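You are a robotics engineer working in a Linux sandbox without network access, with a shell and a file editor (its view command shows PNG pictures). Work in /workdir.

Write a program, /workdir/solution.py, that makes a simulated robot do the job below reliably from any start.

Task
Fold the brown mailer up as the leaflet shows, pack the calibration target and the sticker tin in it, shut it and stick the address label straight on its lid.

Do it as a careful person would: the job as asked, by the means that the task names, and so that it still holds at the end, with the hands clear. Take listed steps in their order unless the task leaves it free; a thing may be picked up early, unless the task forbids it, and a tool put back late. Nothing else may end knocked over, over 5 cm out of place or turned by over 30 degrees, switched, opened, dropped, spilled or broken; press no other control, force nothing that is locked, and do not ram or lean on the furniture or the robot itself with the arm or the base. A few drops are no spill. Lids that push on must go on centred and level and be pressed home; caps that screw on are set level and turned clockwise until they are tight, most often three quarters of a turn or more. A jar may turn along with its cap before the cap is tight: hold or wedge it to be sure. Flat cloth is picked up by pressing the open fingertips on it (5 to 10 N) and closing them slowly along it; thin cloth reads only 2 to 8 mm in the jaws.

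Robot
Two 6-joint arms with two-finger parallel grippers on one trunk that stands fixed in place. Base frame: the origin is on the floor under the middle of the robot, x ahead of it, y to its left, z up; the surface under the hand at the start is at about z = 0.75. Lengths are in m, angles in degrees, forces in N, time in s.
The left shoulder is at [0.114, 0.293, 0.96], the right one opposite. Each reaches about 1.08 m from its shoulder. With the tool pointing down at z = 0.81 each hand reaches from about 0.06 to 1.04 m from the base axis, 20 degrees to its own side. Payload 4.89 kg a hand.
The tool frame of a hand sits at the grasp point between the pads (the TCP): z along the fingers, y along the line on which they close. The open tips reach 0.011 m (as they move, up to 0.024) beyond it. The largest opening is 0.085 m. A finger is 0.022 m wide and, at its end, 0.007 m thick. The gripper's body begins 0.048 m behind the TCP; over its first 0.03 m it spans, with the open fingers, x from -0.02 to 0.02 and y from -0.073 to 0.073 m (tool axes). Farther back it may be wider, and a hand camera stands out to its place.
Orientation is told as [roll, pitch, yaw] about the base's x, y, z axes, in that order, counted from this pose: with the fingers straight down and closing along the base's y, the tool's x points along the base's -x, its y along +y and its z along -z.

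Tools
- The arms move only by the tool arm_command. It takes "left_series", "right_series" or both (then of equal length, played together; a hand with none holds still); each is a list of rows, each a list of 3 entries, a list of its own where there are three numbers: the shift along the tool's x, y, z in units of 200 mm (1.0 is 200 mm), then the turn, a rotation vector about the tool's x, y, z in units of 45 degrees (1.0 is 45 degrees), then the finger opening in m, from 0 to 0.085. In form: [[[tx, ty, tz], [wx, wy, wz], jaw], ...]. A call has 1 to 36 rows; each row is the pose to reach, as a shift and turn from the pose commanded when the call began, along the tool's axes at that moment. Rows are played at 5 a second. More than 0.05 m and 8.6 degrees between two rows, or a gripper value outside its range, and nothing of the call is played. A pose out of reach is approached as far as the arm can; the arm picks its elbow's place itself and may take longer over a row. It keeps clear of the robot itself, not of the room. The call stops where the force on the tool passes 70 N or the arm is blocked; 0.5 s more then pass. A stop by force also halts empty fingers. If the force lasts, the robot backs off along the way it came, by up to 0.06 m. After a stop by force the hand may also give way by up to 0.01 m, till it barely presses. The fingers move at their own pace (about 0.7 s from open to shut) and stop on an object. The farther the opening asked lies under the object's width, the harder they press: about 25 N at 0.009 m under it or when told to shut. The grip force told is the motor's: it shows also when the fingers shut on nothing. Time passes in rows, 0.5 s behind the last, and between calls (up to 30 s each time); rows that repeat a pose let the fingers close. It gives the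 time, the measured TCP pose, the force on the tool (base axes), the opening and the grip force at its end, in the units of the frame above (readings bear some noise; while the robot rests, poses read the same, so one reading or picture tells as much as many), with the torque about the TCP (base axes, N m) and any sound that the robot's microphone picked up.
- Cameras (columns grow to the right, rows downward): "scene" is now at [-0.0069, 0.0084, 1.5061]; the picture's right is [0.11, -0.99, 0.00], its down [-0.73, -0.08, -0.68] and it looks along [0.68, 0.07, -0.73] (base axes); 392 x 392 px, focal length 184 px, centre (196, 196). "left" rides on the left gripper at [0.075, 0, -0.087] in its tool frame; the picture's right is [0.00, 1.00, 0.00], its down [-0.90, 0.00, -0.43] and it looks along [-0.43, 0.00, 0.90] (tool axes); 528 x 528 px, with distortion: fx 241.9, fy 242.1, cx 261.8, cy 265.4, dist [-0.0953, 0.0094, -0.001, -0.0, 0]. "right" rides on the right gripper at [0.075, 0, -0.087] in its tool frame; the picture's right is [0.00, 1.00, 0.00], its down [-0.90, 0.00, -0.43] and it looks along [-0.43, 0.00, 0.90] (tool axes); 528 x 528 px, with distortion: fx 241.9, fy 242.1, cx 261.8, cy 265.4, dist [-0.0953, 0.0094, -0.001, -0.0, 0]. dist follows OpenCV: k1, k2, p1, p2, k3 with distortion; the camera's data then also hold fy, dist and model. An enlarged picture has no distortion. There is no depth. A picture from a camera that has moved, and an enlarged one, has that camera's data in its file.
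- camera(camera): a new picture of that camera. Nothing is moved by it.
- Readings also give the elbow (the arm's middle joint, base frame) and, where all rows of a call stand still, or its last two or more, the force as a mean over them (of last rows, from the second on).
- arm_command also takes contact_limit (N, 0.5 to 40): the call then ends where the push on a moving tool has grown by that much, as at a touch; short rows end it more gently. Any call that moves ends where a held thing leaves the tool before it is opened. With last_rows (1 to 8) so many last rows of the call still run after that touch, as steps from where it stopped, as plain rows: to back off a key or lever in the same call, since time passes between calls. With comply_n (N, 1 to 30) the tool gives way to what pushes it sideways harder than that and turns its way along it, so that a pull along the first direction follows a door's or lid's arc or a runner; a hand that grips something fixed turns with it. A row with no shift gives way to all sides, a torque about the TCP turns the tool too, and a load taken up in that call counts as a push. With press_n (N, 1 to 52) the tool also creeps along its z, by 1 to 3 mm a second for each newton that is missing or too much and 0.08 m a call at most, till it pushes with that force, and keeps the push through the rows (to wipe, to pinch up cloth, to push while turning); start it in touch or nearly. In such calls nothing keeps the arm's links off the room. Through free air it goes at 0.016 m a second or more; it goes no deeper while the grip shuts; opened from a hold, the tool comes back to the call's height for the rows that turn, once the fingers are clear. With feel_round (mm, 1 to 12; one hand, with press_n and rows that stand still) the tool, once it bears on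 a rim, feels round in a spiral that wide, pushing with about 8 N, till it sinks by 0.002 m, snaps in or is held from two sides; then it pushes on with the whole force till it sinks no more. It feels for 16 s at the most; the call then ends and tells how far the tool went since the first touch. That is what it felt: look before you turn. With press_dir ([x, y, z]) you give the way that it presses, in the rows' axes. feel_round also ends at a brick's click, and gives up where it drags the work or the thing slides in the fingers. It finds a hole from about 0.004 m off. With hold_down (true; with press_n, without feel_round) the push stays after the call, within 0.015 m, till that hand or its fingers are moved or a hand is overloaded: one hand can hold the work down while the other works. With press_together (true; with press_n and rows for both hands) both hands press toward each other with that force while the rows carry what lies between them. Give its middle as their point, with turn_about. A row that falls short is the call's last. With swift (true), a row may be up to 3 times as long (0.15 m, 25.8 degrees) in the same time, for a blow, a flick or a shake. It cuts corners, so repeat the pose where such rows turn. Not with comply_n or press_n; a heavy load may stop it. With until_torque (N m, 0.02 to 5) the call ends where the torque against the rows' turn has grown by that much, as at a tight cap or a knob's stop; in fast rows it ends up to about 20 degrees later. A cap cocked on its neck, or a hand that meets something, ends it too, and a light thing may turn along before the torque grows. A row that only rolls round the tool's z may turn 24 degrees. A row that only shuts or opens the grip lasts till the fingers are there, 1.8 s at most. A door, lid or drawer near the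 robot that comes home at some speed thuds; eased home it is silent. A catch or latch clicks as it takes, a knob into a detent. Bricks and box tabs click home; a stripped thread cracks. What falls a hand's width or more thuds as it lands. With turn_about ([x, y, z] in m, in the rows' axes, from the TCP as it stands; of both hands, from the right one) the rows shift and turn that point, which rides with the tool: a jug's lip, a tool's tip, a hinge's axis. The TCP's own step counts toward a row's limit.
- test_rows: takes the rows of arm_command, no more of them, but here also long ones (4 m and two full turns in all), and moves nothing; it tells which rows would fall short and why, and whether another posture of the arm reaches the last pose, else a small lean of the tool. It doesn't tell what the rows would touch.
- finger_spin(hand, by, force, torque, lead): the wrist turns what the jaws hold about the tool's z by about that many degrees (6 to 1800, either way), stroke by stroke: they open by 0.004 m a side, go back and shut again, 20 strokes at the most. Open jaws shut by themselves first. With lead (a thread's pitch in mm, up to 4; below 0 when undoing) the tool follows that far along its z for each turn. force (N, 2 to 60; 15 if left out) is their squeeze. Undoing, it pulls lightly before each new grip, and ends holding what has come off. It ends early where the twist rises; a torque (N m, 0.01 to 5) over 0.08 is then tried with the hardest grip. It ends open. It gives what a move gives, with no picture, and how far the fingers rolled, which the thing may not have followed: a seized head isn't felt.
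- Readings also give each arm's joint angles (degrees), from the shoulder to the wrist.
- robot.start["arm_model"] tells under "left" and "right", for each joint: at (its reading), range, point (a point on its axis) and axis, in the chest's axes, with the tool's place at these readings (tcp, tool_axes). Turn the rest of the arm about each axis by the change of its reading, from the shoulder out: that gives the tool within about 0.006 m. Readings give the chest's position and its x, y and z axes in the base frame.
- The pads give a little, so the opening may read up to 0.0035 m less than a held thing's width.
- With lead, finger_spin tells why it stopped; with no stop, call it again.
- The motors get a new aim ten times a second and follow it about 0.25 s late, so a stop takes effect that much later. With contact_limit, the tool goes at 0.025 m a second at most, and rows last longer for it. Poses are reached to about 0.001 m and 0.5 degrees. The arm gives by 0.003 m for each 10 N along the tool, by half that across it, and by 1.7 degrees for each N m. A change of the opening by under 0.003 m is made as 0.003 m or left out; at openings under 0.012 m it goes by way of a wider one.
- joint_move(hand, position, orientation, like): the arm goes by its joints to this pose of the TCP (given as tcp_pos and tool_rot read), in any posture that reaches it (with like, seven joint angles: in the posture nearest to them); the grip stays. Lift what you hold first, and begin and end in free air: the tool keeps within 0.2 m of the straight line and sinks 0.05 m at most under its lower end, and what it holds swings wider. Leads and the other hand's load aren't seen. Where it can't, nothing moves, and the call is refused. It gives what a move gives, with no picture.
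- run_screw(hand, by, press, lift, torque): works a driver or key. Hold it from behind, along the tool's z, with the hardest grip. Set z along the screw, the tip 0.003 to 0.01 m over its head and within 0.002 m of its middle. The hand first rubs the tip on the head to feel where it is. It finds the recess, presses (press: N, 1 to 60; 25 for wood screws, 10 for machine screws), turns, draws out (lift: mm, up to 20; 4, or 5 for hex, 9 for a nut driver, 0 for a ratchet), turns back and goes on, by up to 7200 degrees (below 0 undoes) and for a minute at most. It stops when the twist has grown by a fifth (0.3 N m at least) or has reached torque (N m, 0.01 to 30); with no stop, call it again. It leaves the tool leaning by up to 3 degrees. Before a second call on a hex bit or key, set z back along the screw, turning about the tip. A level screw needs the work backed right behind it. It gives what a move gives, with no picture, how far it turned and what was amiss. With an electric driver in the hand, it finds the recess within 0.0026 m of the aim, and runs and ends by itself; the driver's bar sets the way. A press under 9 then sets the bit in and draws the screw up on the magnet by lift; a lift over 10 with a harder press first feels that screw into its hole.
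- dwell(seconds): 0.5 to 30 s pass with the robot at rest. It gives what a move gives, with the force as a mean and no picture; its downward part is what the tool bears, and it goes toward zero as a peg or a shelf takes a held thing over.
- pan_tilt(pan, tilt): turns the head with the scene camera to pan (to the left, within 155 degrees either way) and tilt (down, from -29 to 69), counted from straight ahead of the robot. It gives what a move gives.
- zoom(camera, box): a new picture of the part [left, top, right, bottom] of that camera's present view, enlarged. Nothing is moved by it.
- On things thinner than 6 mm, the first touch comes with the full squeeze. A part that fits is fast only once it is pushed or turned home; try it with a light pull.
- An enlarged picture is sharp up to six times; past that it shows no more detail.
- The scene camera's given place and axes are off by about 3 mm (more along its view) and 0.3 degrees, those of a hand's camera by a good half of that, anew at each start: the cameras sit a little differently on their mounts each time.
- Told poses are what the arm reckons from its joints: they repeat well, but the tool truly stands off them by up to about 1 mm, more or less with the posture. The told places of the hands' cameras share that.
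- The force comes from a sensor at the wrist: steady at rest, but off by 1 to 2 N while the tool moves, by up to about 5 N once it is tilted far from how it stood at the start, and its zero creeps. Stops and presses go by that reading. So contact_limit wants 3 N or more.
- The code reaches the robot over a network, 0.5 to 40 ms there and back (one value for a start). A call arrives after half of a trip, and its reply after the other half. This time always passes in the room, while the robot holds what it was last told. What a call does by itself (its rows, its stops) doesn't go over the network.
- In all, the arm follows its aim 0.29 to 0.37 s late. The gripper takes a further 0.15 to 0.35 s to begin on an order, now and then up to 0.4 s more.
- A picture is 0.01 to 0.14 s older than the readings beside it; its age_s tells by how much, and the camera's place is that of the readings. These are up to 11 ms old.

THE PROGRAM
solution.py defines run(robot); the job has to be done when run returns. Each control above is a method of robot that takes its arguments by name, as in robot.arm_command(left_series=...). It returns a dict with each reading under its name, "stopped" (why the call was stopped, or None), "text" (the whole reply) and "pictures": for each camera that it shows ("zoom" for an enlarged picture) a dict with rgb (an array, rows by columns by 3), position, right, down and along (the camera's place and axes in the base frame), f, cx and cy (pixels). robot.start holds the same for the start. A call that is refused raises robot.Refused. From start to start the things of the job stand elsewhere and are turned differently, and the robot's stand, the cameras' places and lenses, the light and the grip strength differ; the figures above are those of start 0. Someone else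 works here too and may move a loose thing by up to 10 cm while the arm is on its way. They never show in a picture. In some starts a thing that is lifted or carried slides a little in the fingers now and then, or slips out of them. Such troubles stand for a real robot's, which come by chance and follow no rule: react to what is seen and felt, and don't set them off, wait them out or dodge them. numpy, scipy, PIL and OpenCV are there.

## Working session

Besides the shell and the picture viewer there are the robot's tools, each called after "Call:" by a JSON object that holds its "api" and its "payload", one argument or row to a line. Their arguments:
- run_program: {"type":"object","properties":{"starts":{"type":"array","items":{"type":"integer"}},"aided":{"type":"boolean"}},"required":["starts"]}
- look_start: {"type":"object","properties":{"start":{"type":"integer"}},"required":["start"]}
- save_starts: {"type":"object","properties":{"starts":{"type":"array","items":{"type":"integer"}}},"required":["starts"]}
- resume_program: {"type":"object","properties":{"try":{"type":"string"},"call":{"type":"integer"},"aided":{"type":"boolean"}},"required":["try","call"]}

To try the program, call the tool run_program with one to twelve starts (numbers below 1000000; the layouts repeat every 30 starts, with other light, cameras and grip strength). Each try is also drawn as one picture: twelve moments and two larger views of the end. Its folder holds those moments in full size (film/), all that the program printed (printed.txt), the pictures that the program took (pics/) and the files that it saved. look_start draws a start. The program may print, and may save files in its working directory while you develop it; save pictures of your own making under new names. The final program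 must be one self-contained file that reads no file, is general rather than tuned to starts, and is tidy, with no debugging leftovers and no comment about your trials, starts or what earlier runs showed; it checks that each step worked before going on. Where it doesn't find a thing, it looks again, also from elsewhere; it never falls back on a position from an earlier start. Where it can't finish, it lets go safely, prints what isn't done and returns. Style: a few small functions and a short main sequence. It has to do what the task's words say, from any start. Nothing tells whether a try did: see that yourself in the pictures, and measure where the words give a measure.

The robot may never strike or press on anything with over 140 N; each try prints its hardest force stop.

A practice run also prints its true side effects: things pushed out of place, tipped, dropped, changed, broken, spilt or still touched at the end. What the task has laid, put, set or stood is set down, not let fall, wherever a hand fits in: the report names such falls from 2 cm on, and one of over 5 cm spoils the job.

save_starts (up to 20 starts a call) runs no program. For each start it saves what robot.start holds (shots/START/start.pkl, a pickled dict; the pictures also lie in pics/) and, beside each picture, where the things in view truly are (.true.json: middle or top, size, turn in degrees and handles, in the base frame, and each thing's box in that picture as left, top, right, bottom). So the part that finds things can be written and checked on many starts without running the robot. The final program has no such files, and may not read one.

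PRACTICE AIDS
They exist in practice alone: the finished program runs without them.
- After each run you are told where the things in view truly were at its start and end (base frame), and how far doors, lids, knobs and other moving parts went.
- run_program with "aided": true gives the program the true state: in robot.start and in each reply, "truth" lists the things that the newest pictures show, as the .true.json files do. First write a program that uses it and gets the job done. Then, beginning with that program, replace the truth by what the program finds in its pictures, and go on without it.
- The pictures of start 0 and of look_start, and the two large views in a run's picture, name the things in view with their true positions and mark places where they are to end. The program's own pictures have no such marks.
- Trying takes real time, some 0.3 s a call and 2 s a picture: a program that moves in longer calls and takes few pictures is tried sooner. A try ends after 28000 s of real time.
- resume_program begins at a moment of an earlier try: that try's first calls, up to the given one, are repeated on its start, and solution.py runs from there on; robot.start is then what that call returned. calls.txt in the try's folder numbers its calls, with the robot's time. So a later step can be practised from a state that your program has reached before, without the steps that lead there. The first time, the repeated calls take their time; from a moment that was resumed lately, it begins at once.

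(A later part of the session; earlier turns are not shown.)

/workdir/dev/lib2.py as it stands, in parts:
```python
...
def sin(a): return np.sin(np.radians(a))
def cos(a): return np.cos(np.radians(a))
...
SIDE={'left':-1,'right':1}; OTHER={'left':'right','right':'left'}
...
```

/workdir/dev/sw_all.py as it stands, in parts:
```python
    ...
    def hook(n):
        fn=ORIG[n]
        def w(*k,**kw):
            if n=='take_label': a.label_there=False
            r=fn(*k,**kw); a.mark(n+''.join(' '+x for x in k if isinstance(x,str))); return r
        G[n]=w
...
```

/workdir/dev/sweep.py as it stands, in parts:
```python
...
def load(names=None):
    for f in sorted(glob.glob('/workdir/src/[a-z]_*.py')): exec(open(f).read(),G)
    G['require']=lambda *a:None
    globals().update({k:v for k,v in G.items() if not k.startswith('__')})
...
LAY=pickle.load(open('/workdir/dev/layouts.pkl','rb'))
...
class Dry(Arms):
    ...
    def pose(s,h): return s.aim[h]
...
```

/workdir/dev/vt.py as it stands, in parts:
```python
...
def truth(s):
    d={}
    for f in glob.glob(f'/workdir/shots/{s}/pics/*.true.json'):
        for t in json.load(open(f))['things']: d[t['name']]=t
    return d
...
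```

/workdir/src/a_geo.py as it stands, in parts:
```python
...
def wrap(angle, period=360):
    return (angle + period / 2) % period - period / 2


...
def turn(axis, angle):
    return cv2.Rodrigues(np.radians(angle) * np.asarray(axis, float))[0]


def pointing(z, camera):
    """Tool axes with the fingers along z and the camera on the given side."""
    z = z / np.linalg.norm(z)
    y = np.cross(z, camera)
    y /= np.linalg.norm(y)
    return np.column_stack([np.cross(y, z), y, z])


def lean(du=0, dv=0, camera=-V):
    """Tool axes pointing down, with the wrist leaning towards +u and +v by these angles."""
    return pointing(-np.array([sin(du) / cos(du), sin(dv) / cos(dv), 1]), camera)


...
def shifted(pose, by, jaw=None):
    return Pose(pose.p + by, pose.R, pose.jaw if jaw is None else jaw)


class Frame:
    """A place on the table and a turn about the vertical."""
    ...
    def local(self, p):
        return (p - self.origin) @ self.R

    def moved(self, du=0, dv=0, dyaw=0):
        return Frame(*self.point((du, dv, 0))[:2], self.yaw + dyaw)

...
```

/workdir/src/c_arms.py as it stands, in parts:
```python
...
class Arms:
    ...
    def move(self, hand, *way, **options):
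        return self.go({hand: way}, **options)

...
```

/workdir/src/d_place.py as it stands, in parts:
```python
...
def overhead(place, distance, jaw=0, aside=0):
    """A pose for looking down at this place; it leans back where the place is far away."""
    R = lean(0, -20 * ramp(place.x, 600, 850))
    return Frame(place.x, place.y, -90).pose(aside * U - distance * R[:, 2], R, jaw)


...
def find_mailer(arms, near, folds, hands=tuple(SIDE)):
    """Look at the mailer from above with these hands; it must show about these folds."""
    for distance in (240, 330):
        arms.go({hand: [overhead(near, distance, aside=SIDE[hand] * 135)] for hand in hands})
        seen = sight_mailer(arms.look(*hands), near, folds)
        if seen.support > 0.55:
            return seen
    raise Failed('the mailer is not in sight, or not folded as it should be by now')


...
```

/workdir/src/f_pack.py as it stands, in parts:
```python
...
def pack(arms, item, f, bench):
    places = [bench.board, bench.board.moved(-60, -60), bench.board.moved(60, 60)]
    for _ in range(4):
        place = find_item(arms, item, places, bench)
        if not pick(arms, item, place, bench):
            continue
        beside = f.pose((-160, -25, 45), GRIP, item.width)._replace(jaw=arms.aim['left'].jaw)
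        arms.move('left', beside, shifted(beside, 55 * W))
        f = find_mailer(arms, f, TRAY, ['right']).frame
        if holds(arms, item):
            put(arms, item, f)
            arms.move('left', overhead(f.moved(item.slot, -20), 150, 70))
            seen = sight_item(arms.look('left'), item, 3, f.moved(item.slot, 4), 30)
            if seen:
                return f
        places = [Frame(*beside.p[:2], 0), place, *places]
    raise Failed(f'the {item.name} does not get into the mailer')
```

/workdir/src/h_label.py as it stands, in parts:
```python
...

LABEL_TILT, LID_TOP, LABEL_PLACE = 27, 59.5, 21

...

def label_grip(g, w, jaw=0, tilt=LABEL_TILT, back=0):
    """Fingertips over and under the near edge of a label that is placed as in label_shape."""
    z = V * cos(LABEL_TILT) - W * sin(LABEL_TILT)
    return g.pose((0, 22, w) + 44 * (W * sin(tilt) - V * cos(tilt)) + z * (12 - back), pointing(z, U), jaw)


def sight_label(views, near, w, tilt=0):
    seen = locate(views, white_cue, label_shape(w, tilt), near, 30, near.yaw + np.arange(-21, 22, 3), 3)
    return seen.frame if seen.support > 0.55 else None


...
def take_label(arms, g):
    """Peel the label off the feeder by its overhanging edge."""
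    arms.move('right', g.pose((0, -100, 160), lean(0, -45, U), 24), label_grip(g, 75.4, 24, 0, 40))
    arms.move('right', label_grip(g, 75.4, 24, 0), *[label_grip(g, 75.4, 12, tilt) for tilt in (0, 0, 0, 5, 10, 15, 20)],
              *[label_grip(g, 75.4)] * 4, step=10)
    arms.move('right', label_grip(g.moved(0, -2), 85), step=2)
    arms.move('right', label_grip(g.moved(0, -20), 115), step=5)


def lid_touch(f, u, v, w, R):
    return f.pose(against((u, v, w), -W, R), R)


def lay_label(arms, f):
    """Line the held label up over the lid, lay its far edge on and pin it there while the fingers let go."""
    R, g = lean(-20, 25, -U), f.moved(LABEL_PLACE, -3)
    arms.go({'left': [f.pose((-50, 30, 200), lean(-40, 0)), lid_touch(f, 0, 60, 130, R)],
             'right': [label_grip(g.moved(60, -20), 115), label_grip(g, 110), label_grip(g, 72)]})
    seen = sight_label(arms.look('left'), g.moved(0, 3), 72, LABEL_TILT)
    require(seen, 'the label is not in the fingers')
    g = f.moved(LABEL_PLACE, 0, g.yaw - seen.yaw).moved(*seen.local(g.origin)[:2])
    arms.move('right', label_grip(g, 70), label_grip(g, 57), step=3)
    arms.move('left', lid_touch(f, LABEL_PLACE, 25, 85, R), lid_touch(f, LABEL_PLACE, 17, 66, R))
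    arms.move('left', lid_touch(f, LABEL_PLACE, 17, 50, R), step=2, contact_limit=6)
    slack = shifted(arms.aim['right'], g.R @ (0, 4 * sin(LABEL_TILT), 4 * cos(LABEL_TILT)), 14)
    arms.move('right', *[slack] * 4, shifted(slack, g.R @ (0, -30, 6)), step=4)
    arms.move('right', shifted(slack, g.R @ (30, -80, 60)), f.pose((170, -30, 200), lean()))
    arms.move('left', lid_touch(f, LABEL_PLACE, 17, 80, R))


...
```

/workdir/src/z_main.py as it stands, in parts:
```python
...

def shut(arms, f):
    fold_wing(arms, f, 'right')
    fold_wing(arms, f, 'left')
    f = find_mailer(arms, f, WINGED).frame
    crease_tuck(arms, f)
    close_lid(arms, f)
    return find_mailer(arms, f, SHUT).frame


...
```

```bash
cd /workdir; cat > /tmp/t2.py <<'E'
import sys; sys.path.insert(0,"/workdir/dev")
from sweep import *
from multiprocessing import Pool
def grip(g,w,T,phi,jaw=0,tilt=None,back=0,u=0):
    tilt=T if tilt is None else tilt
    R=turn(U,-T)@turn(W,phi)@pointing(V,U)
    return g.pose(np.array((u,22,w))+44*(W*sin(tilt)-V*cos(tilt))+turn(U,-T)@V*(12-back),R,jaw)
def one(k):
    T,phi=k; o=f'T{T} phi{phi}: '
    for s in (11,12,13,16,1,14,10,4):
        d=LAY[s]; g=Frame(*d['label']); a=Dry(d['edge'])
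        a.move('right',overhead(g,260)); a.move('left',overhead(Frame(600,300,0),260)); a.worst={}
        a.move('right',grip(g,150,T,phi,24,0,20),grip(g,75,T,phi,24,0,40),grip(g,75,T,phi,24,0),grip(g,75,T,phi))
        w=a.worst; o+=f' |{s}: %.0f{w["joint"][1]} b%.0f t%.0f'%(w['joint'][0],w['body'][0],w['table'][0])
    o+='\n      lay'
    for edge,y in ((390,90),(390,0),(440,20),(440,110),(590,-45),(540,200)):
        f=Frame(edge+65,y,-90); a=Dry(edge); a.move('right',overhead(f,260,aside=135)); a.move('left',lid_touch(f,21,25,130,lean(-20,25,-U)),lid_touch(f,21,17,60,lean(-20,25,-U))); a.worst={}
        g=f.moved(21,-3); a.move('right',grip(g,110,T,phi),grip(g,57,T,phi),grip(g,57,T,phi,14,None,30))
        w=a.worst; o+=f' |{edge},{y}: %.0f{w["joint"][1]} b%.0f t%.0f a%.0f h%.0f'%(w['joint'][0],w['body'][0],w['table'][0],w['arms'][0],w['hands'][0])
    return o
for o in Pool().imap(one,[(T,p) for T in (27,40,50) for p in (-60,-40,-20,0,20,40,60)]): print(o,flush=True)
E
OMP_NUM_THREADS=1 python3 /tmp/t2.py
```

```text
T27 phi-60:  |11: 3r4 b53 t30 |12: 11r4 b32 t49 |13: 8r4 b214 t50 |16: 3r4 b148 t30 |1: 12r4 b239 t48 |14: 14r4 b253 t49 |10: 20r3 b203 t50 |4: 29r4 b302 t30
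      lay |390,90: 25r4 b123 t58 a-28 h7 |390,0: 21r4 b124 t58 a-22 h7 |440,20: 19r4 b159 t58 a-25 h7 |440,110: 22r4 b142 t58 a-28 h7 |590,-45: 9r4 b234 t58 a-9 h7 |540,200: -25r2 b156 t58 a-24 h7
T27 phi-40:  |11: 9r2 b-4 t62 |12: 9r2 b37 t46 |13: 11r4 b84 t61 |16: 19r2 b106 t44 |1: 10r4 b130 t61 |14: 10r4 b197 t61 |10: 20r2 b171 t45 |4: 19r4 b279 t42
      lay |390,90: 15r4 b104 t72 a11 h9 |390,0: 13r4 b72 t72 a21 h9 |440,20: 12r4 b118 t72 a16 h9 |440,110: 14r4 b126 t72 a8 h9 |590,-45: 11r4 b174 t72 a31 h9 |540,200: 12r4 b150 t72 a5 h9
T27 phi-20:  |11: -2r2 b-6 t54 |12: -4r3 b13 t74 |13: 8r2 b46 t54 |16: 9r2 b64 t72 |1: 20r2 b69 t51 |14: 22r4 b144 t54 |10: 16r2 b116 t72 |4: 15r4 b249 t51
      lay |390,90: 16r4 b30 t64 a45 h8 |390,0: 17r4 b17 t64 a59 h8 |440,20: 18r4 b48 t64 a53 h8 |440,110: 16r4 b64 t64 a41 h8 |590,-45: 28r4 b140 t64 a66 h8 |540,200: 17r4 b120 t64 a32 h8
T27 phi0:  |11: -27r3 b2 t76 |12: -9r2 b24 t57 |13: -3r2 b12 t81 |16: -0r2 b71 t58 |1: 10r2 b32 t74 |14: 26r2 b99 t79 |10: 17r2 b145 t56 |4: 24r4 b179 t56
      lay |390,90: 29r4 b16 t84 a74 h2 |390,0: 23r2 b15 t84 a89 h2 |440,20: 29r2 b20 t84 a83 h2 |440,110: 32r4 b27 t84 a70 h2 |590,-45: 35r2 b136 t69 a95 h7 |540,200: 34r4 b99 t84 a58 h2
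T27 phi20:  |11: -20r2 b13 t53 |12: -9r2 b62 t70 |13: -12r3 b-2 t55 |16: -2r2 b29 t72 |1: 2r2 b53 t53 |14: 18r2 b118 t55 |10: 10r5 b173 t70 |4: 28r2 b129 t70
      lay |390,90: 27r2 b-6 t64 a97 h8 |390,0: 14r2 b-9 t64 a103 h8 |440,20: 21r2 b18 t64 a103 h8 |440,110: 33r2 b22 t64 a92 h8 |590,-45: 29r2 b151 t64 a104 h8 |540,200: 47r2 b113 t64 a79 h8
T27 phi40:  |11: -15r5 b91 t61 |12: -20r5 b129 t42 |13: -15r2 b15 t68 |16: 0r2 b55 t44 |1: -1r2 b46 t43 |14: 15r2 b118 t65 |10: -31r5 b267 t61 |4: 21r2 b123 t61
      lay |390,90: 19r3 b6 t57 a107 h14 |390,0: 5r3 b-1 t72 a107 h14 |440,20: 15r3 b47 t72 a107 h14 |440,110: 26r3 b54 t59 a107 h14 |590,-45: 28r2 b187 t72 a108 h16 |540,200: 44r3 b154 t57 a92 h14
T27 phi60:  |11: -46r5 b151 t48 |12: -49r5 b218 t30 |13: -23r5 b93 t51 |16: -30r5 b160 t30 |1: 1r2 b17 t50 |14: 16r2 b144 t50 |10: -53r5 b299 t30 |4: 9r3 b153 t30
      lay |390,90: 10r3 b68 t6 a107 h11 |390,0: 3r3 b55 t40 a107 h11 |440,20: 13r3 b107 t34 a107 h11 |440,110: 19r3 b118 t7 a107 h11 |590,-45: 28r2 b238 t58 a107 h11 |540,200: 37r3 b214 t0 a101 h11
T40 phi-60:  |11: 9r4 b112 t71 |12: 13r4 b52 t71 |13: 14r4 b236 t71 |16: 9r4 b176 t44 |1: 17r4 b245 t69 |14: 19r4 b256 t71 |10: 30r2 b216 t45 |4: 31r2 b305 t44
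      lay |390,90: 29r4 b132 t80 a-44 h1 |390,0: 25r4 b153 t80 a-33 h1 |440,20: 23r4 b167 t80 a-38 h1 |440,110: 27r2 b150 t80 a-46 h1 |590,-45: 15r4 b239 t80 a-23 h1 |540,200: -14r2 b179 t80 a-43 h1
T40 phi-40:  |11: 8r2 b64 t84 |12: 8r2 b58 t59 |13: 18r2 b145 t85 |16: 19r2 b137 t59 |1: 20r4 b175 t84 |14: 20r4 b244 t84 |10: 20r2 b202 t59 |4: 27r4 b284 t84
      lay |390,90: 24r4 b123 t93 a-3 h1 |390,0: 22r4 b96 t93 a11 h1 |440,20: 21r4 b143 t93 a5 h1 |440,110: 23r4 b140 t93 a-7 h1 |590,-45: 20r4 b233 t93 a19 h1 |540,200: 22r4 b161 t93 a-13 h1
T40 phi-20:  |11: -2r2 b65 t92 |12: -1r2 b69 t66 |13: 7r2 b100 t93 |16: 9r2 b122 t66 |1: 20r2 b125 t92 |14: 31r4 b182 t92 |10: 16r2 b168 t92 |4: 27r4 b269 t92
      lay |390,90: 27r4 b62 t101 a36 h2 |390,0: 28r4 b47 t101 a51 h2 |440,20: 29r4 b91 t101 a45 h2 |440,110: 28r4 b112 t101 a32 h2 |590,-45: 35r4 b198 t101 a56 h2 |540,200: 28r4 b161 t101 a22 h2
T40 phi0:  |11: -11r2 b56 t70 |12: -7r2 b98 t96 |13: -3r2 b74 t70 |16: 1r2 b113 t97 |1: 10r2 b96 t70 |14: 26r2 b160 t70 |10: 20r2 b195 t70 |4: 36r4 b213 t96
      lay |390,90: 35r2 b45 t90 a70 h1 |390,0: 21r2 b63 t90 a84 h1 |440,20: 28r2 b94 t90 a79 h1 |440,110: 41r2 b92 t90 a65 h1 |590,-45: 36r2 b188 t90 a84 h1 |540,200: 43r4 b167 t90 a52 h1
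T40 phi20:  |11: -17r2 b102 t92 |12: -3r2 b108 t66 |13: -12r2 b72 t95 |16: -0r2 b97 t66 |1: 1r2 b83 t92 |14: 17r2 b138 t94 |10: 16r5 b234 t92 |4: 27r2 b174 t66
      lay |390,90: 25r2 b69 t101 a88 h-0 |390,0: 12r2 b65 t101 a88 h-0 |440,20: 19r2 b85 t101 a88 h-0 |440,110: 31r2 b90 t101 a88 h-0 |590,-45: 29r2 b192 t101 a88 h-0 |540,200: 47r2 b163 t101 a77 h-0
T40 phi40:  |11: -7r2 b136 t84 |12: -1r5 b165 t59 |13: -13r2 b52 t59 |16: 3r2 b124 t84 |1: -1r2 b74 t59 |14: 15r2 b160 t59 |10: -12r5 b316 t59 |4: 19r2 b156 t59
      lay |390,90: 19r2 b52 t72 a94 h8 |390,0: 7r2 b47 t74 a94 h8 |440,20: 15r2 b84 t74 a94 h8 |440,110: 26r2 b90 t74 a94 h8 |590,-45: 28r2 b211 t74 a94 h9 |540,200: 49r2 b183 t71 a94 h8
T40 phi60:  |11: -25r5 b164 t44 |12: -31r5 b238 t69 |13: -5r2 b95 t47 |16: -12r5 b184 t71 |1: 1r2 b67 t44 |14: 17r2 b168 t46 |10: -36r5 b317 t69 |4: 17r2 b149 t69
      lay |390,90: 17r2 b79 t13 a102 h-1 |390,0: 6r2 b63 t47 a102 h-1 |440,20: 15r2 b114 t40 a102 h-1 |440,110: 25r2 b129 t13 a102 h-1 |590,-45: 29r2 b247 t54 a102 h-1 |540,200: 48r2 b232 t7 a102 h-1
T50 phi-60:  |11: 13r4 b140 t85 |12: 15r4 b83 t55 |13: 18r4 b258 t85 |16: 13r4 b203 t55 |1: 21r4 b250 t85 |14: 23r4 b261 t85 |10: 31r2 b226 t55 |4: 31r2 b306 t55
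      lay |390,90: 32r4 b142 t96 a-54 h-3 |390,0: 29r4 b162 t96 a-39 h-3 |440,20: 27r4 b176 t96 a-46 h-3 |440,110: 25r2 b159 t96 a-58 h-3 |590,-45: 19r4 b246 t96 a-32 h-3 |540,200: -16r2 b187 t96 a-22 h-3
T50 phi-40:  |11: 10r2 b113 t96 |12: 10r2 b89 t66 |13: 21r2 b190 t96 |16: 21r2 b168 t66 |1: 26r4 b200 t96 |14: 26r4 b251 t96 |10: 22r2 b219 t66 |4: 33r4 b291 t96
      lay |390,90: 30r4 b137 t108 a-10 h-3 |390,0: 29r4 b123 t108 a-2 h-3 |440,20: 28r4 b171 t108 a-5 h-3 |440,110: 29r4 b152 t108 a-15 h-3 |590,-45: 26r4 b240 t108 a4 h-3 |540,200: 15r2 b173 t108 a-25 h-3
T50 phi-20:  |11: 0r2 b117 t105 |12: 3r2 b110 t74 |13: 9r2 b154 t105 |16: 12r2 b160 t74 |1: 22r2 b180 t105 |14: 38r4 b234 t105 |10: 19r2 b218 t105 |4: 36r4 b278 t74
      lay |390,90: 36r4 b94 t117 a28 h-5 |390,0: 36r2 b79 t117 a40 h-5 |440,20: 37r4 b123 t117 a35 h-5 |440,110: 36r4 b144 t117 a25 h-5 |590,-45: 41r4 b253 t117 a43 h-5 |540,200: 37r4 b174 t117 a12 h-5
T50 phi0:  |11: -5r2 b105 t79 |12: -2r2 b151 t110 |13: -1r2 b136 t111 |16: 4r2 b166 t110 |1: 11r2 b153 t110 |14: 28r2 b203 t110 |10: 23r2 b241 t110 |4: 39r2 b254 t79
      lay |390,90: 37r2 b76 t103 a65 h-3 |390,0: 24r2 b90 t103 a72 h-3 |440,20: 31r2 b126 t103 a72 h-3 |440,110: 44r2 b122 t103 a60 h-3 |590,-45: 39r2 b243 t122 a64 h-4 |540,200: 45r2 b193 t103 a47 h-3
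T50 phi20:  |11: -10r2 b148 t105 |12: 4r2 b156 t74 |13: -7r2 b104 t74 |16: 5r2 b146 t74 |1: 5r2 b124 t74 |14: 20r2 b184 t74 |10: 21r5 b282 t74 |4: 26r2 b204 t105
      lay |390,90: 26r2 b104 t117 a73 h-1 |390,0: 14r2 b120 t117 a73 h-1 |440,20: 21r2 b140 t117 a73 h-1 |440,110: 33r2 b143 t117 a73 h-1 |590,-45: 32r2 b239 t98 a79 h-3 |540,200: 47r2 b214 t117 a73 h-1
T50 phi40:  |11: 0r2 b142 t66 |12: 8r5 b215 t96 |13: -10r2 b124 t98 |16: 8r2 b169 t96 |1: 1r2 b107 t66 |14: 16r2 b170 t97 |10: -3r5 b318 t96 |4: 19r2 b165 t96
      lay |390,90: 20r2 b93 t90 a84 h7 |390,0: 8r2 b87 t90 a84 h7 |440,20: 16r2 b125 t90 a84 h7 |440,110: 27r2 b131 t90 a84 h7 |590,-45: 31r2 b245 t90 a84 h8 |540,200: 49r2 b218 t90 a84 h7
T50 phi60:  |11: -12r5 b197 t78 |12: -17r5 b257 t47 |13: -0r2 b146 t78 |16: 1r5 b198 t47 |1: 2r2 b100 t78 |14: 18r2 b168 t78 |10: -23r5 b319 t47 |4: 17r2 b166 t47
      lay |390,90: 18r2 b99 t60 a92 h11 |390,0: 8r2 b85 t86 a92 h11 |440,20: 16r2 b133 t82 a92 h11 |440,110: 26r2 b147 t60 a92 h11 |590,-45: 32r2 b264 t86 a93 h11 |540,200: 50r2 b249 t55 a92 h11
```

```bash
cd /workdir; python3 - <<'E'
p='/workdir/src/h_label.py'; s=open(p).read()
s=s.replace("LABEL_TILT, LID_TOP, LABEL_PLACE = 27, 59.5, 21","LABEL_TILT, LID_TOP, LABEL_PLACE = 33, 59.5, 21")
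a=s.index('def label_grip'); b=s.index('def sight_label')
s=s[:a]+'''def label_grip(g, w, jaw=0, tilt=LABEL_TILT, back=0):
    """Fingertips over and under the near edge of a label placed as in label_shape; askew, to spare the elbow."""
    slope = turn(U, -LABEL_TILT)
    near_edge = (0, 22, w) + 44 * (W * sin(tilt) - V * cos(tilt))
    return g.pose(near_edge + slope @ V * (11 - back), slope @ turn(W, -30) @ pointing(V, U), jaw)


'''+s[b:]
s=s.replace("g.pose((0, -100, 160), lean(0, -45, U), 24), label_grip(g, 75.4, 24, 0, 40))","label_grip(g, 150, 24, 0, 10), label_grip(g, 75.4, 24, 0, 30))")
s=s.replace("for tilt in (0, 0, 0, 5, 10, 15, 20)]","for tilt in (0, 0, 0, 6, 12, 18, 25)]")
s=s.replace("R, g = lean(-20, 25, -U)","R, g = lean(-12, 30, -U)")
s=s.replace("label_grip(g.moved(0, -2), 85)","label_grip(g, 85)").replace("label_grip(g.moved(0, -20), 115), step=5","label_grip(g, 115), step=5").replace("label_grip(g.moved(60, -20), 115), ","label_grip(g.moved(80, 10), 115), ")
s=s.replace("shifted(slack, g.R @ (30, -80, 60)), f.pose((170, -30, 200), lean()))","shifted(slack, g.R @ (50, -30, 70)), overhead(f, 240, aside=135))")
open(p,'w').write(s)
p='/workdir/src/z_main.py'; s=open(p).read()
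s=s.replace("def shut(arms, f):\n","def shut(arms, f):\n    f = find_mailer(arms, f, TRAY).frame\n")
open(p,'w').write(s)
p='/workdir/src/d_place.py'; s=open(p).read()
s=s.replace("aside=SIDE[hand] * 135","aside=SIDE[hand] * 150")
open(p,'w').write(s)
E
OMP_NUM_THREADS=1 python3 dev/sw_all.py 1 2 4 10 11 12 13 14 16 18 | sed 's/pick: board=-1.(l);//g'
```

```text
1 edge 440 y=110 t=380 fold_ears right: feeder=-5(rw3); raise_side_wall right: table=10(r hand); raise_side_wall left: table=10(l hand);   find_mailer: arms=29(w2/w3) hands=5(); take_label: feeder=4(r); lay_label: hands=7(); press_label: arms=10(w3/w3)
2 edge 540 y=-45 t=376 fold_ears right: feeder=3(rw3);   find_mailer: arms=28(w2/w3) hands=5(); take_label: feeder=4(r); lay_label: hands=7(); press_label: arms=10(w3/w3)
4 edge 490 y=65 t=381   find_mailer: arms=29(w2/w3) hands=5(); take_label: feeder=4(r); lay_label: hands=7(); press_label: arms=10(w3/w3)
10 edge 590 y=-45 t=380 fold_ears left: board=3(l); fold_ears right: feeder=3(rw3);   find_mailer: arms=27(w2/w3) hands=5(); take_label: feeder=4(r); lay_label: reach=-3(l) joint=-9(l2) hands=7(); press_label: arms=11(w3/w3)
11 edge 390 y=90 t=381 raise_front_wall: body=-1(r); fold_ears left: joint=-3(l2); raise_side_wall right: joint=1(r2) table=8(r hand); raise_side_wall left: joint=1(l2) table=8(l hand);   find_mailer: arms=29(w2/w3) hands=5(); take_label: feeder=4(r); lay_label: hands=7(); press_label: arms=10(w3/w3)
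12 edge 440 y=85 t=381 raise_side_wall right: table=10(r hand); raise_side_wall left: table=10(l hand);   find_mailer: arms=29(w2/w3) hands=5(); take_label: feeder=4(r); lay_label: hands=7(); press_label: arms=10(w3/w3)
13 edge 440 y=60 t=378 raise_side_wall right: table=10(r hand); raise_side_wall left: table=10(l hand);   find_mailer: arms=29(w2/w3) hands=5(); take_label: feeder=4(r); lay_label: hands=7(); press_label: arms=10(w3/w3)
14 edge 540 y=200 t=376 fold_ears right: feeder=9(rw3);   find_mailer: arms=28(w2/w3) hands=5(); close_lid: joint=1(r2); take_label: feeder=4(r); lay_label: hands=7(); press_label: arms=10(w3/w3)
16 edge 490 y=60 t=376   find_mailer: arms=29(w2/w3) hands=5(); take_label: feeder=4(r); lay_label: hands=7(); press_label: arms=10(w3/w3)
18 edge 540 y=60 t=379 fold_ears right: feeder=4(rw3);   find_mailer: arms=28(w2/w3) hands=5(); take_label: feeder=4(r); lay_label: hands=7(); press_label: arms=10(w3/w3)
```

```bash
cd /workdir; df -h . | tail -1; du -sh runs; python3 - <<'E'
p='/workdir/src/h_label.py'; s=open(p).read()
s=s.replace("lean(-12, 30, -U)","lean(-12, 25, -U)").replace("overhead(f, 240, aside=135)","overhead(f, 240, aside=220)")
open(p,'w').write(s)
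p='/workdir/src/f_pack.py'; s=open(p).read()
s=s.replace("overhead(f.moved(item.slot, -20), 150, 70)","overhead(f.moved(item.slot / 2 - 20, -10), 170, 70)")
open(p,'w').write(s)
import json
for t in json.load(open('/workdir/shots/4/pics/000_scene.true.json'))['things']: print(t['name'],'|',t.get('now'))
E
head -12 runs/034_start4/calls.txt | cut -c1-200; cat dev/common.py | head -60
```

```text
/dev/vda        252G  1.7G   80G   2% /
152M	runs
brown mailer | None
calibration target | None
brown mailer inside | None
sticker tin | None
address label | None
brown mailer right inner wall | -0.0
brown mailer right wall top | -0.0
brown mailer right outer wall | -0.0
label feeder | None
brown mailer right front ear | -0.0
brown mailer right back ear | 0.0
kitting board | None
brown mailer left inner wall | -0.0
brown mailer right lid wing | 0.0
brown mailer front wall | 0.0
brown mailer left wall top | -0.0
1 2.7 s arm_command
2 4.4 s arm_command
3 7.5 s arm_command
4 9.2 s arm_command
5 9.3 s camera
6 12.0 s arm_command
7 13.3 s arm_command
8 14.5 s arm_command
9 16.2 s arm_command
10 23.3 s arm_command
11 31.8 s dwell
12 33.9 s arm_command
import numpy as np
class Ctx:
    def __init__(s, robot, c=None, yaw=None):
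        s.b = b = Bot(robot)
        if c is None: m = b.truth['brown mailer']; c = m['centre']; yaw = m['yaw']
        s.set(c, yaw)
    def set(s, c, yaw):
        s.c = np.array([c[0], c[1], .75]); s.Rm = rv([0,0,yaw]); s.U, s.V, s.W = s.Rm.T
    def P(s,u,v,w): return s.c+s.Rm@np.array([u,v,w])/1000
    def loc(s,h):
        p,R = s.b.pose(h); return s.Rm.T@(p+R[:,2]*reach(s.b.last[h+'_width'])-s.c)*1000
    def st(s, tag, hs=('left','right')):
        b = s.b
        T = b.last.get('truth'); T = T if isinstance(T, list) else T['things']
        o = {''.join(w[0] for w in t['name'].split()[2:])+t['name'][-1]: t['now'] for t in T if 'now' in t and abs(t['now']) > .9}
        m = [(np.round(s.Rm.T@(t['centre']-s.c)*1000).tolist(), t['yaw'], t['tilt']) for t in T if t['name'] == 'brown mailer']
        log(f"#{b.calls} {b.last['time_s']:.0f}s", tag, *[f"{h[0]} {np.round(s.loc(h),1)} F{np.round(s.Rm.T@b.force(h),1)}" for h in hs], o, m)
def reach(j): return .024-.0575+np.sqrt(.0575**2-(j/2-.0055)**2)
def tip(p,R,j=0.): return (p-R[:,2]*reach(j), R, j)
```

```bash
cd /workdir; cat > dev/hook.py <<'E'


# ================= dev hooks
import pickle as _pk, time as _tm, traceback as _tb
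_LOG = []
def log(*a):
    _LOG.append(' '.join(str(x) for x in a))
    if getattr(_P, 'echo', False): print(_LOG[-1])
    else: open('log.txt', 'w').write('\n'.join(_LOG) + '\n')
def _pack(r):
    r = dict(r)
    if r.get('pictures'): r['pictures'] = {k: {**p, 'rgb': cv2.imencode('.png', np.ascontiguousarray(p['rgb']))[1]} for k, p in r['pictures'].items()}
    return r
def _unpack(r):
    r = dict(r)
    if r.get('pictures'): r['pictures'] = {k: {**p, 'rgb': cv2.imdecode(p['rgb'], 1)} for k, p in r['pictures'].items()}
    return r
class _Stop(BaseException): pass
class _Proxy:
    def __init__(s, robot, old=None, upto=0):
        s.r, s.n, s.old, s.upto, s.truth, s.t = robot, 0, old, upto, {}, 0
        s.Refused = robot.Refused if robot else ZeroDivisionError
        s.rec = [old[0] if old else ('start', {}, _pack(robot.start))]; s.start = _unpack(s.rec[0][2]); s.see(s.start)
    def see(s, r):
        T = r.get('truth') or []; T = T if isinstance(T, list) else T['things']
        s.truth.update({t['name']: t for t in T}); s.t = r.get('time_s', s.t)
    def __getattr__(s, name):
        def call(**kw):
            s.n += 1
            if s.n <= s.upto:
                if s.old[s.n][0] != name: log('!! replay mismatch', s.n, name, s.old[s.n][0]); raise _Stop
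                s.rec.append(s.old[s.n]); r = _unpack(s.old[s.n][2])
            else:
                if not s.r: raise _Stop
                try: r = getattr(s.r, name)(**kw)
                except s.Refused as e: log(f'#{s.n} REFUSED', e); raise
                s.rec.append((name, kw, _pack(r)))
            s.see(r)
            heard = [l for l in r['text'].split('\n') if 'heard' in l or 'out of reach' in l]
            big = [f'{h[0]}F{np.round(r[h + "_wrist_force"])}' for h in SIDE if h + '_wrist_force' in r and np.linalg.norm(r[h + '_wrist_force']) > 36 and name != 'camera']
            if r.get('stopped') or heard or big: log(f'   #{s.n}', str(r.get('stopped') or '')[:70], *[h[:60] for h in heard], *big)
            return r
        return call
_NAMES = {'front wall': 'front', 'back wall': 'back', 'lid': 'lid', 'tuck flap': 'tuck', **{f'{h} {a}': f'{h[0].upper()}{b}' for h in SIDE for a, b in (('outer wall', 'out'), ('wall top', 'top'), ('inner wall', 'in'), ('front ear', 'fe'), ('back ear', 'be'), ('lid wing', 'wing'))}}
def _tf(name):
    t = _P.truth.get(name); return t and Frame(t['centre'][0] * 1000, t['centre'][1] * 1000, t['yaw'])
def _err(f, name, per=360):
    g = _tf(name)
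    if not f: return 'None'
    return '(%.1f,%.1f,%.1f)' % (f.x, f.y, f.yaw) + (' err(%.1f,%.1f,%.1f)' % (*g.local(f.origin)[:2], wrap(f.yaw - g.yaw, per)) + (' tilt%d' % _P.truth[name]['tilt'] if _P.truth[name]['tilt'] else '') if g else '')
def _folds(): return ' '.join(f"{_NAMES.get(n[13:], n[13:])}{t['now']:.0f}" for n, t in _P.truth.items() if abs(t.get('now', 0)) > 1.5)
def _wrap(name, before=None, after=None):
    fn = globals().get(name)
    if not fn: return
    def w(*a, **k):
        if before: before(*a, **k)
        r = fn(*a, **k)
        if after: after(r, *a, **k)
        return r
    globals()[name] = w
def _step(name):
    def before(*a, **k):
        tag = name + ''.join(' ' + (x if isinstance(x, str) else x.name) for x in a if isinstance(x, (str, Item)))
        log(f'#{_P.n} {_P.t:.0f}s {tag}')
        if tag in STOP_AT: raise _Stop
    _wrap(name, before)
for _n in ('survey bring_to_station slide_blank raise_front_wall crease_back_wall raise_back_wall fold_ears right_back_wall raise_side_wall lock_side_wall '
           'pack pick put shut fold_wing crease_tuck close_lid stick_label take_label lay_label press_label let_go').split(): _step(_n)
_wrap('sight_mailer', after=lambda r, *a, **k: log(f'   #{_P.n} mailer', _err(r.frame, 'brown mailer'), 'sup %.2f' % r.support, *[f'{n}={v:.0f}' for n, v in r.folds.items() if v != round(v)], '|', _folds()))
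_wrap('sight_item', after=lambda r, v, item, *a, **k: log(f'   #{_P.n}', item.name, _err(r, item.name, 180), 'sup %.2f' % _SUP[0]))
_wrap('sight_label', after=lambda r, *a, **k: log(f'   #{_P.n} label', _err(r, 'address label'), 'sup %.2f' % _SUP[0]))
_wrap('find_feeder', after=lambda r, *a, **k: log(f'   #{_P.n} feeder', _err(r, 'label feeder'), 'sup %.2f' % _SUP[0]))
_wrap('survey', after=lambda r, arms: log('   edge %.1f %.1f' % (r[0].edge.x, r[0].edge.yaw), 'board', _err(r[0].board, 'kitting board', 180), 'blank', _err(r[1], 'brown mailer'), *[np.round(m, 2) for m in arms.mounts.values()]))
_SUP = [0]
_wrap('refine', after=lambda r, *a, **k: _SUP.__setitem__(0, r.support))
_run = run
def run(robot, replay=None, echo=False):
    global _P
    replay = replay or REPLAY
    old = _pk.load(open(f'/workdir/runs/{replay[0]}/rec.pkl', 'rb')) if replay else None
    _P = _Proxy(robot, old, min(replay[1], len(old) - 1) if replay else 0); _P.echo = echo; t0 = _tm.time()
    def say(*a): log('PRINT', *a)
    globals()['print'] = print if echo else say
    try: _run(_P)
    except _Stop: log('dev stop')
    except Exception: log(_tb.format_exc())
    log(f'end #{_P.n} {_P.t:.0f}s real {_tm.time() - t0:.0f}s cpu {_tm.process_time():.0f}s |', _folds())
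    if robot: _pk.dump(_P.rec, open('rec.pkl', 'wb'))
E
cat > dev/mk.sh <<'E'
#!/bin/bash
# mk.sh [final | "STOP_AT list" "REPLAY tuple"]
cd /workdir; cat src/[a-z]_*.py > solution.py
[ "$1" = final ] && exit
cat dev/hook.py >> solution.py; echo "STOP_AT = ${1:-[]}; REPLAY = ${2:-None}" >> solution.py
python3 -m pyflakes solution.py 2>/dev/null | grep -v "_P\b"; python3 -m py_compile solution.py
E
cat > dev/lg.sh <<'E'
#!/bin/bash
cd /workdir; for d in $( [ -z "$1" ] && ls -d runs/* | tail -1 || for n in "$@"; do ls -d runs/${n}_*; done); do echo "== $d"; cut -c1-230 $d/log.txt; done
E
dev/mk.sh "['raise_front_wall']"
```

```text
(no output)
```

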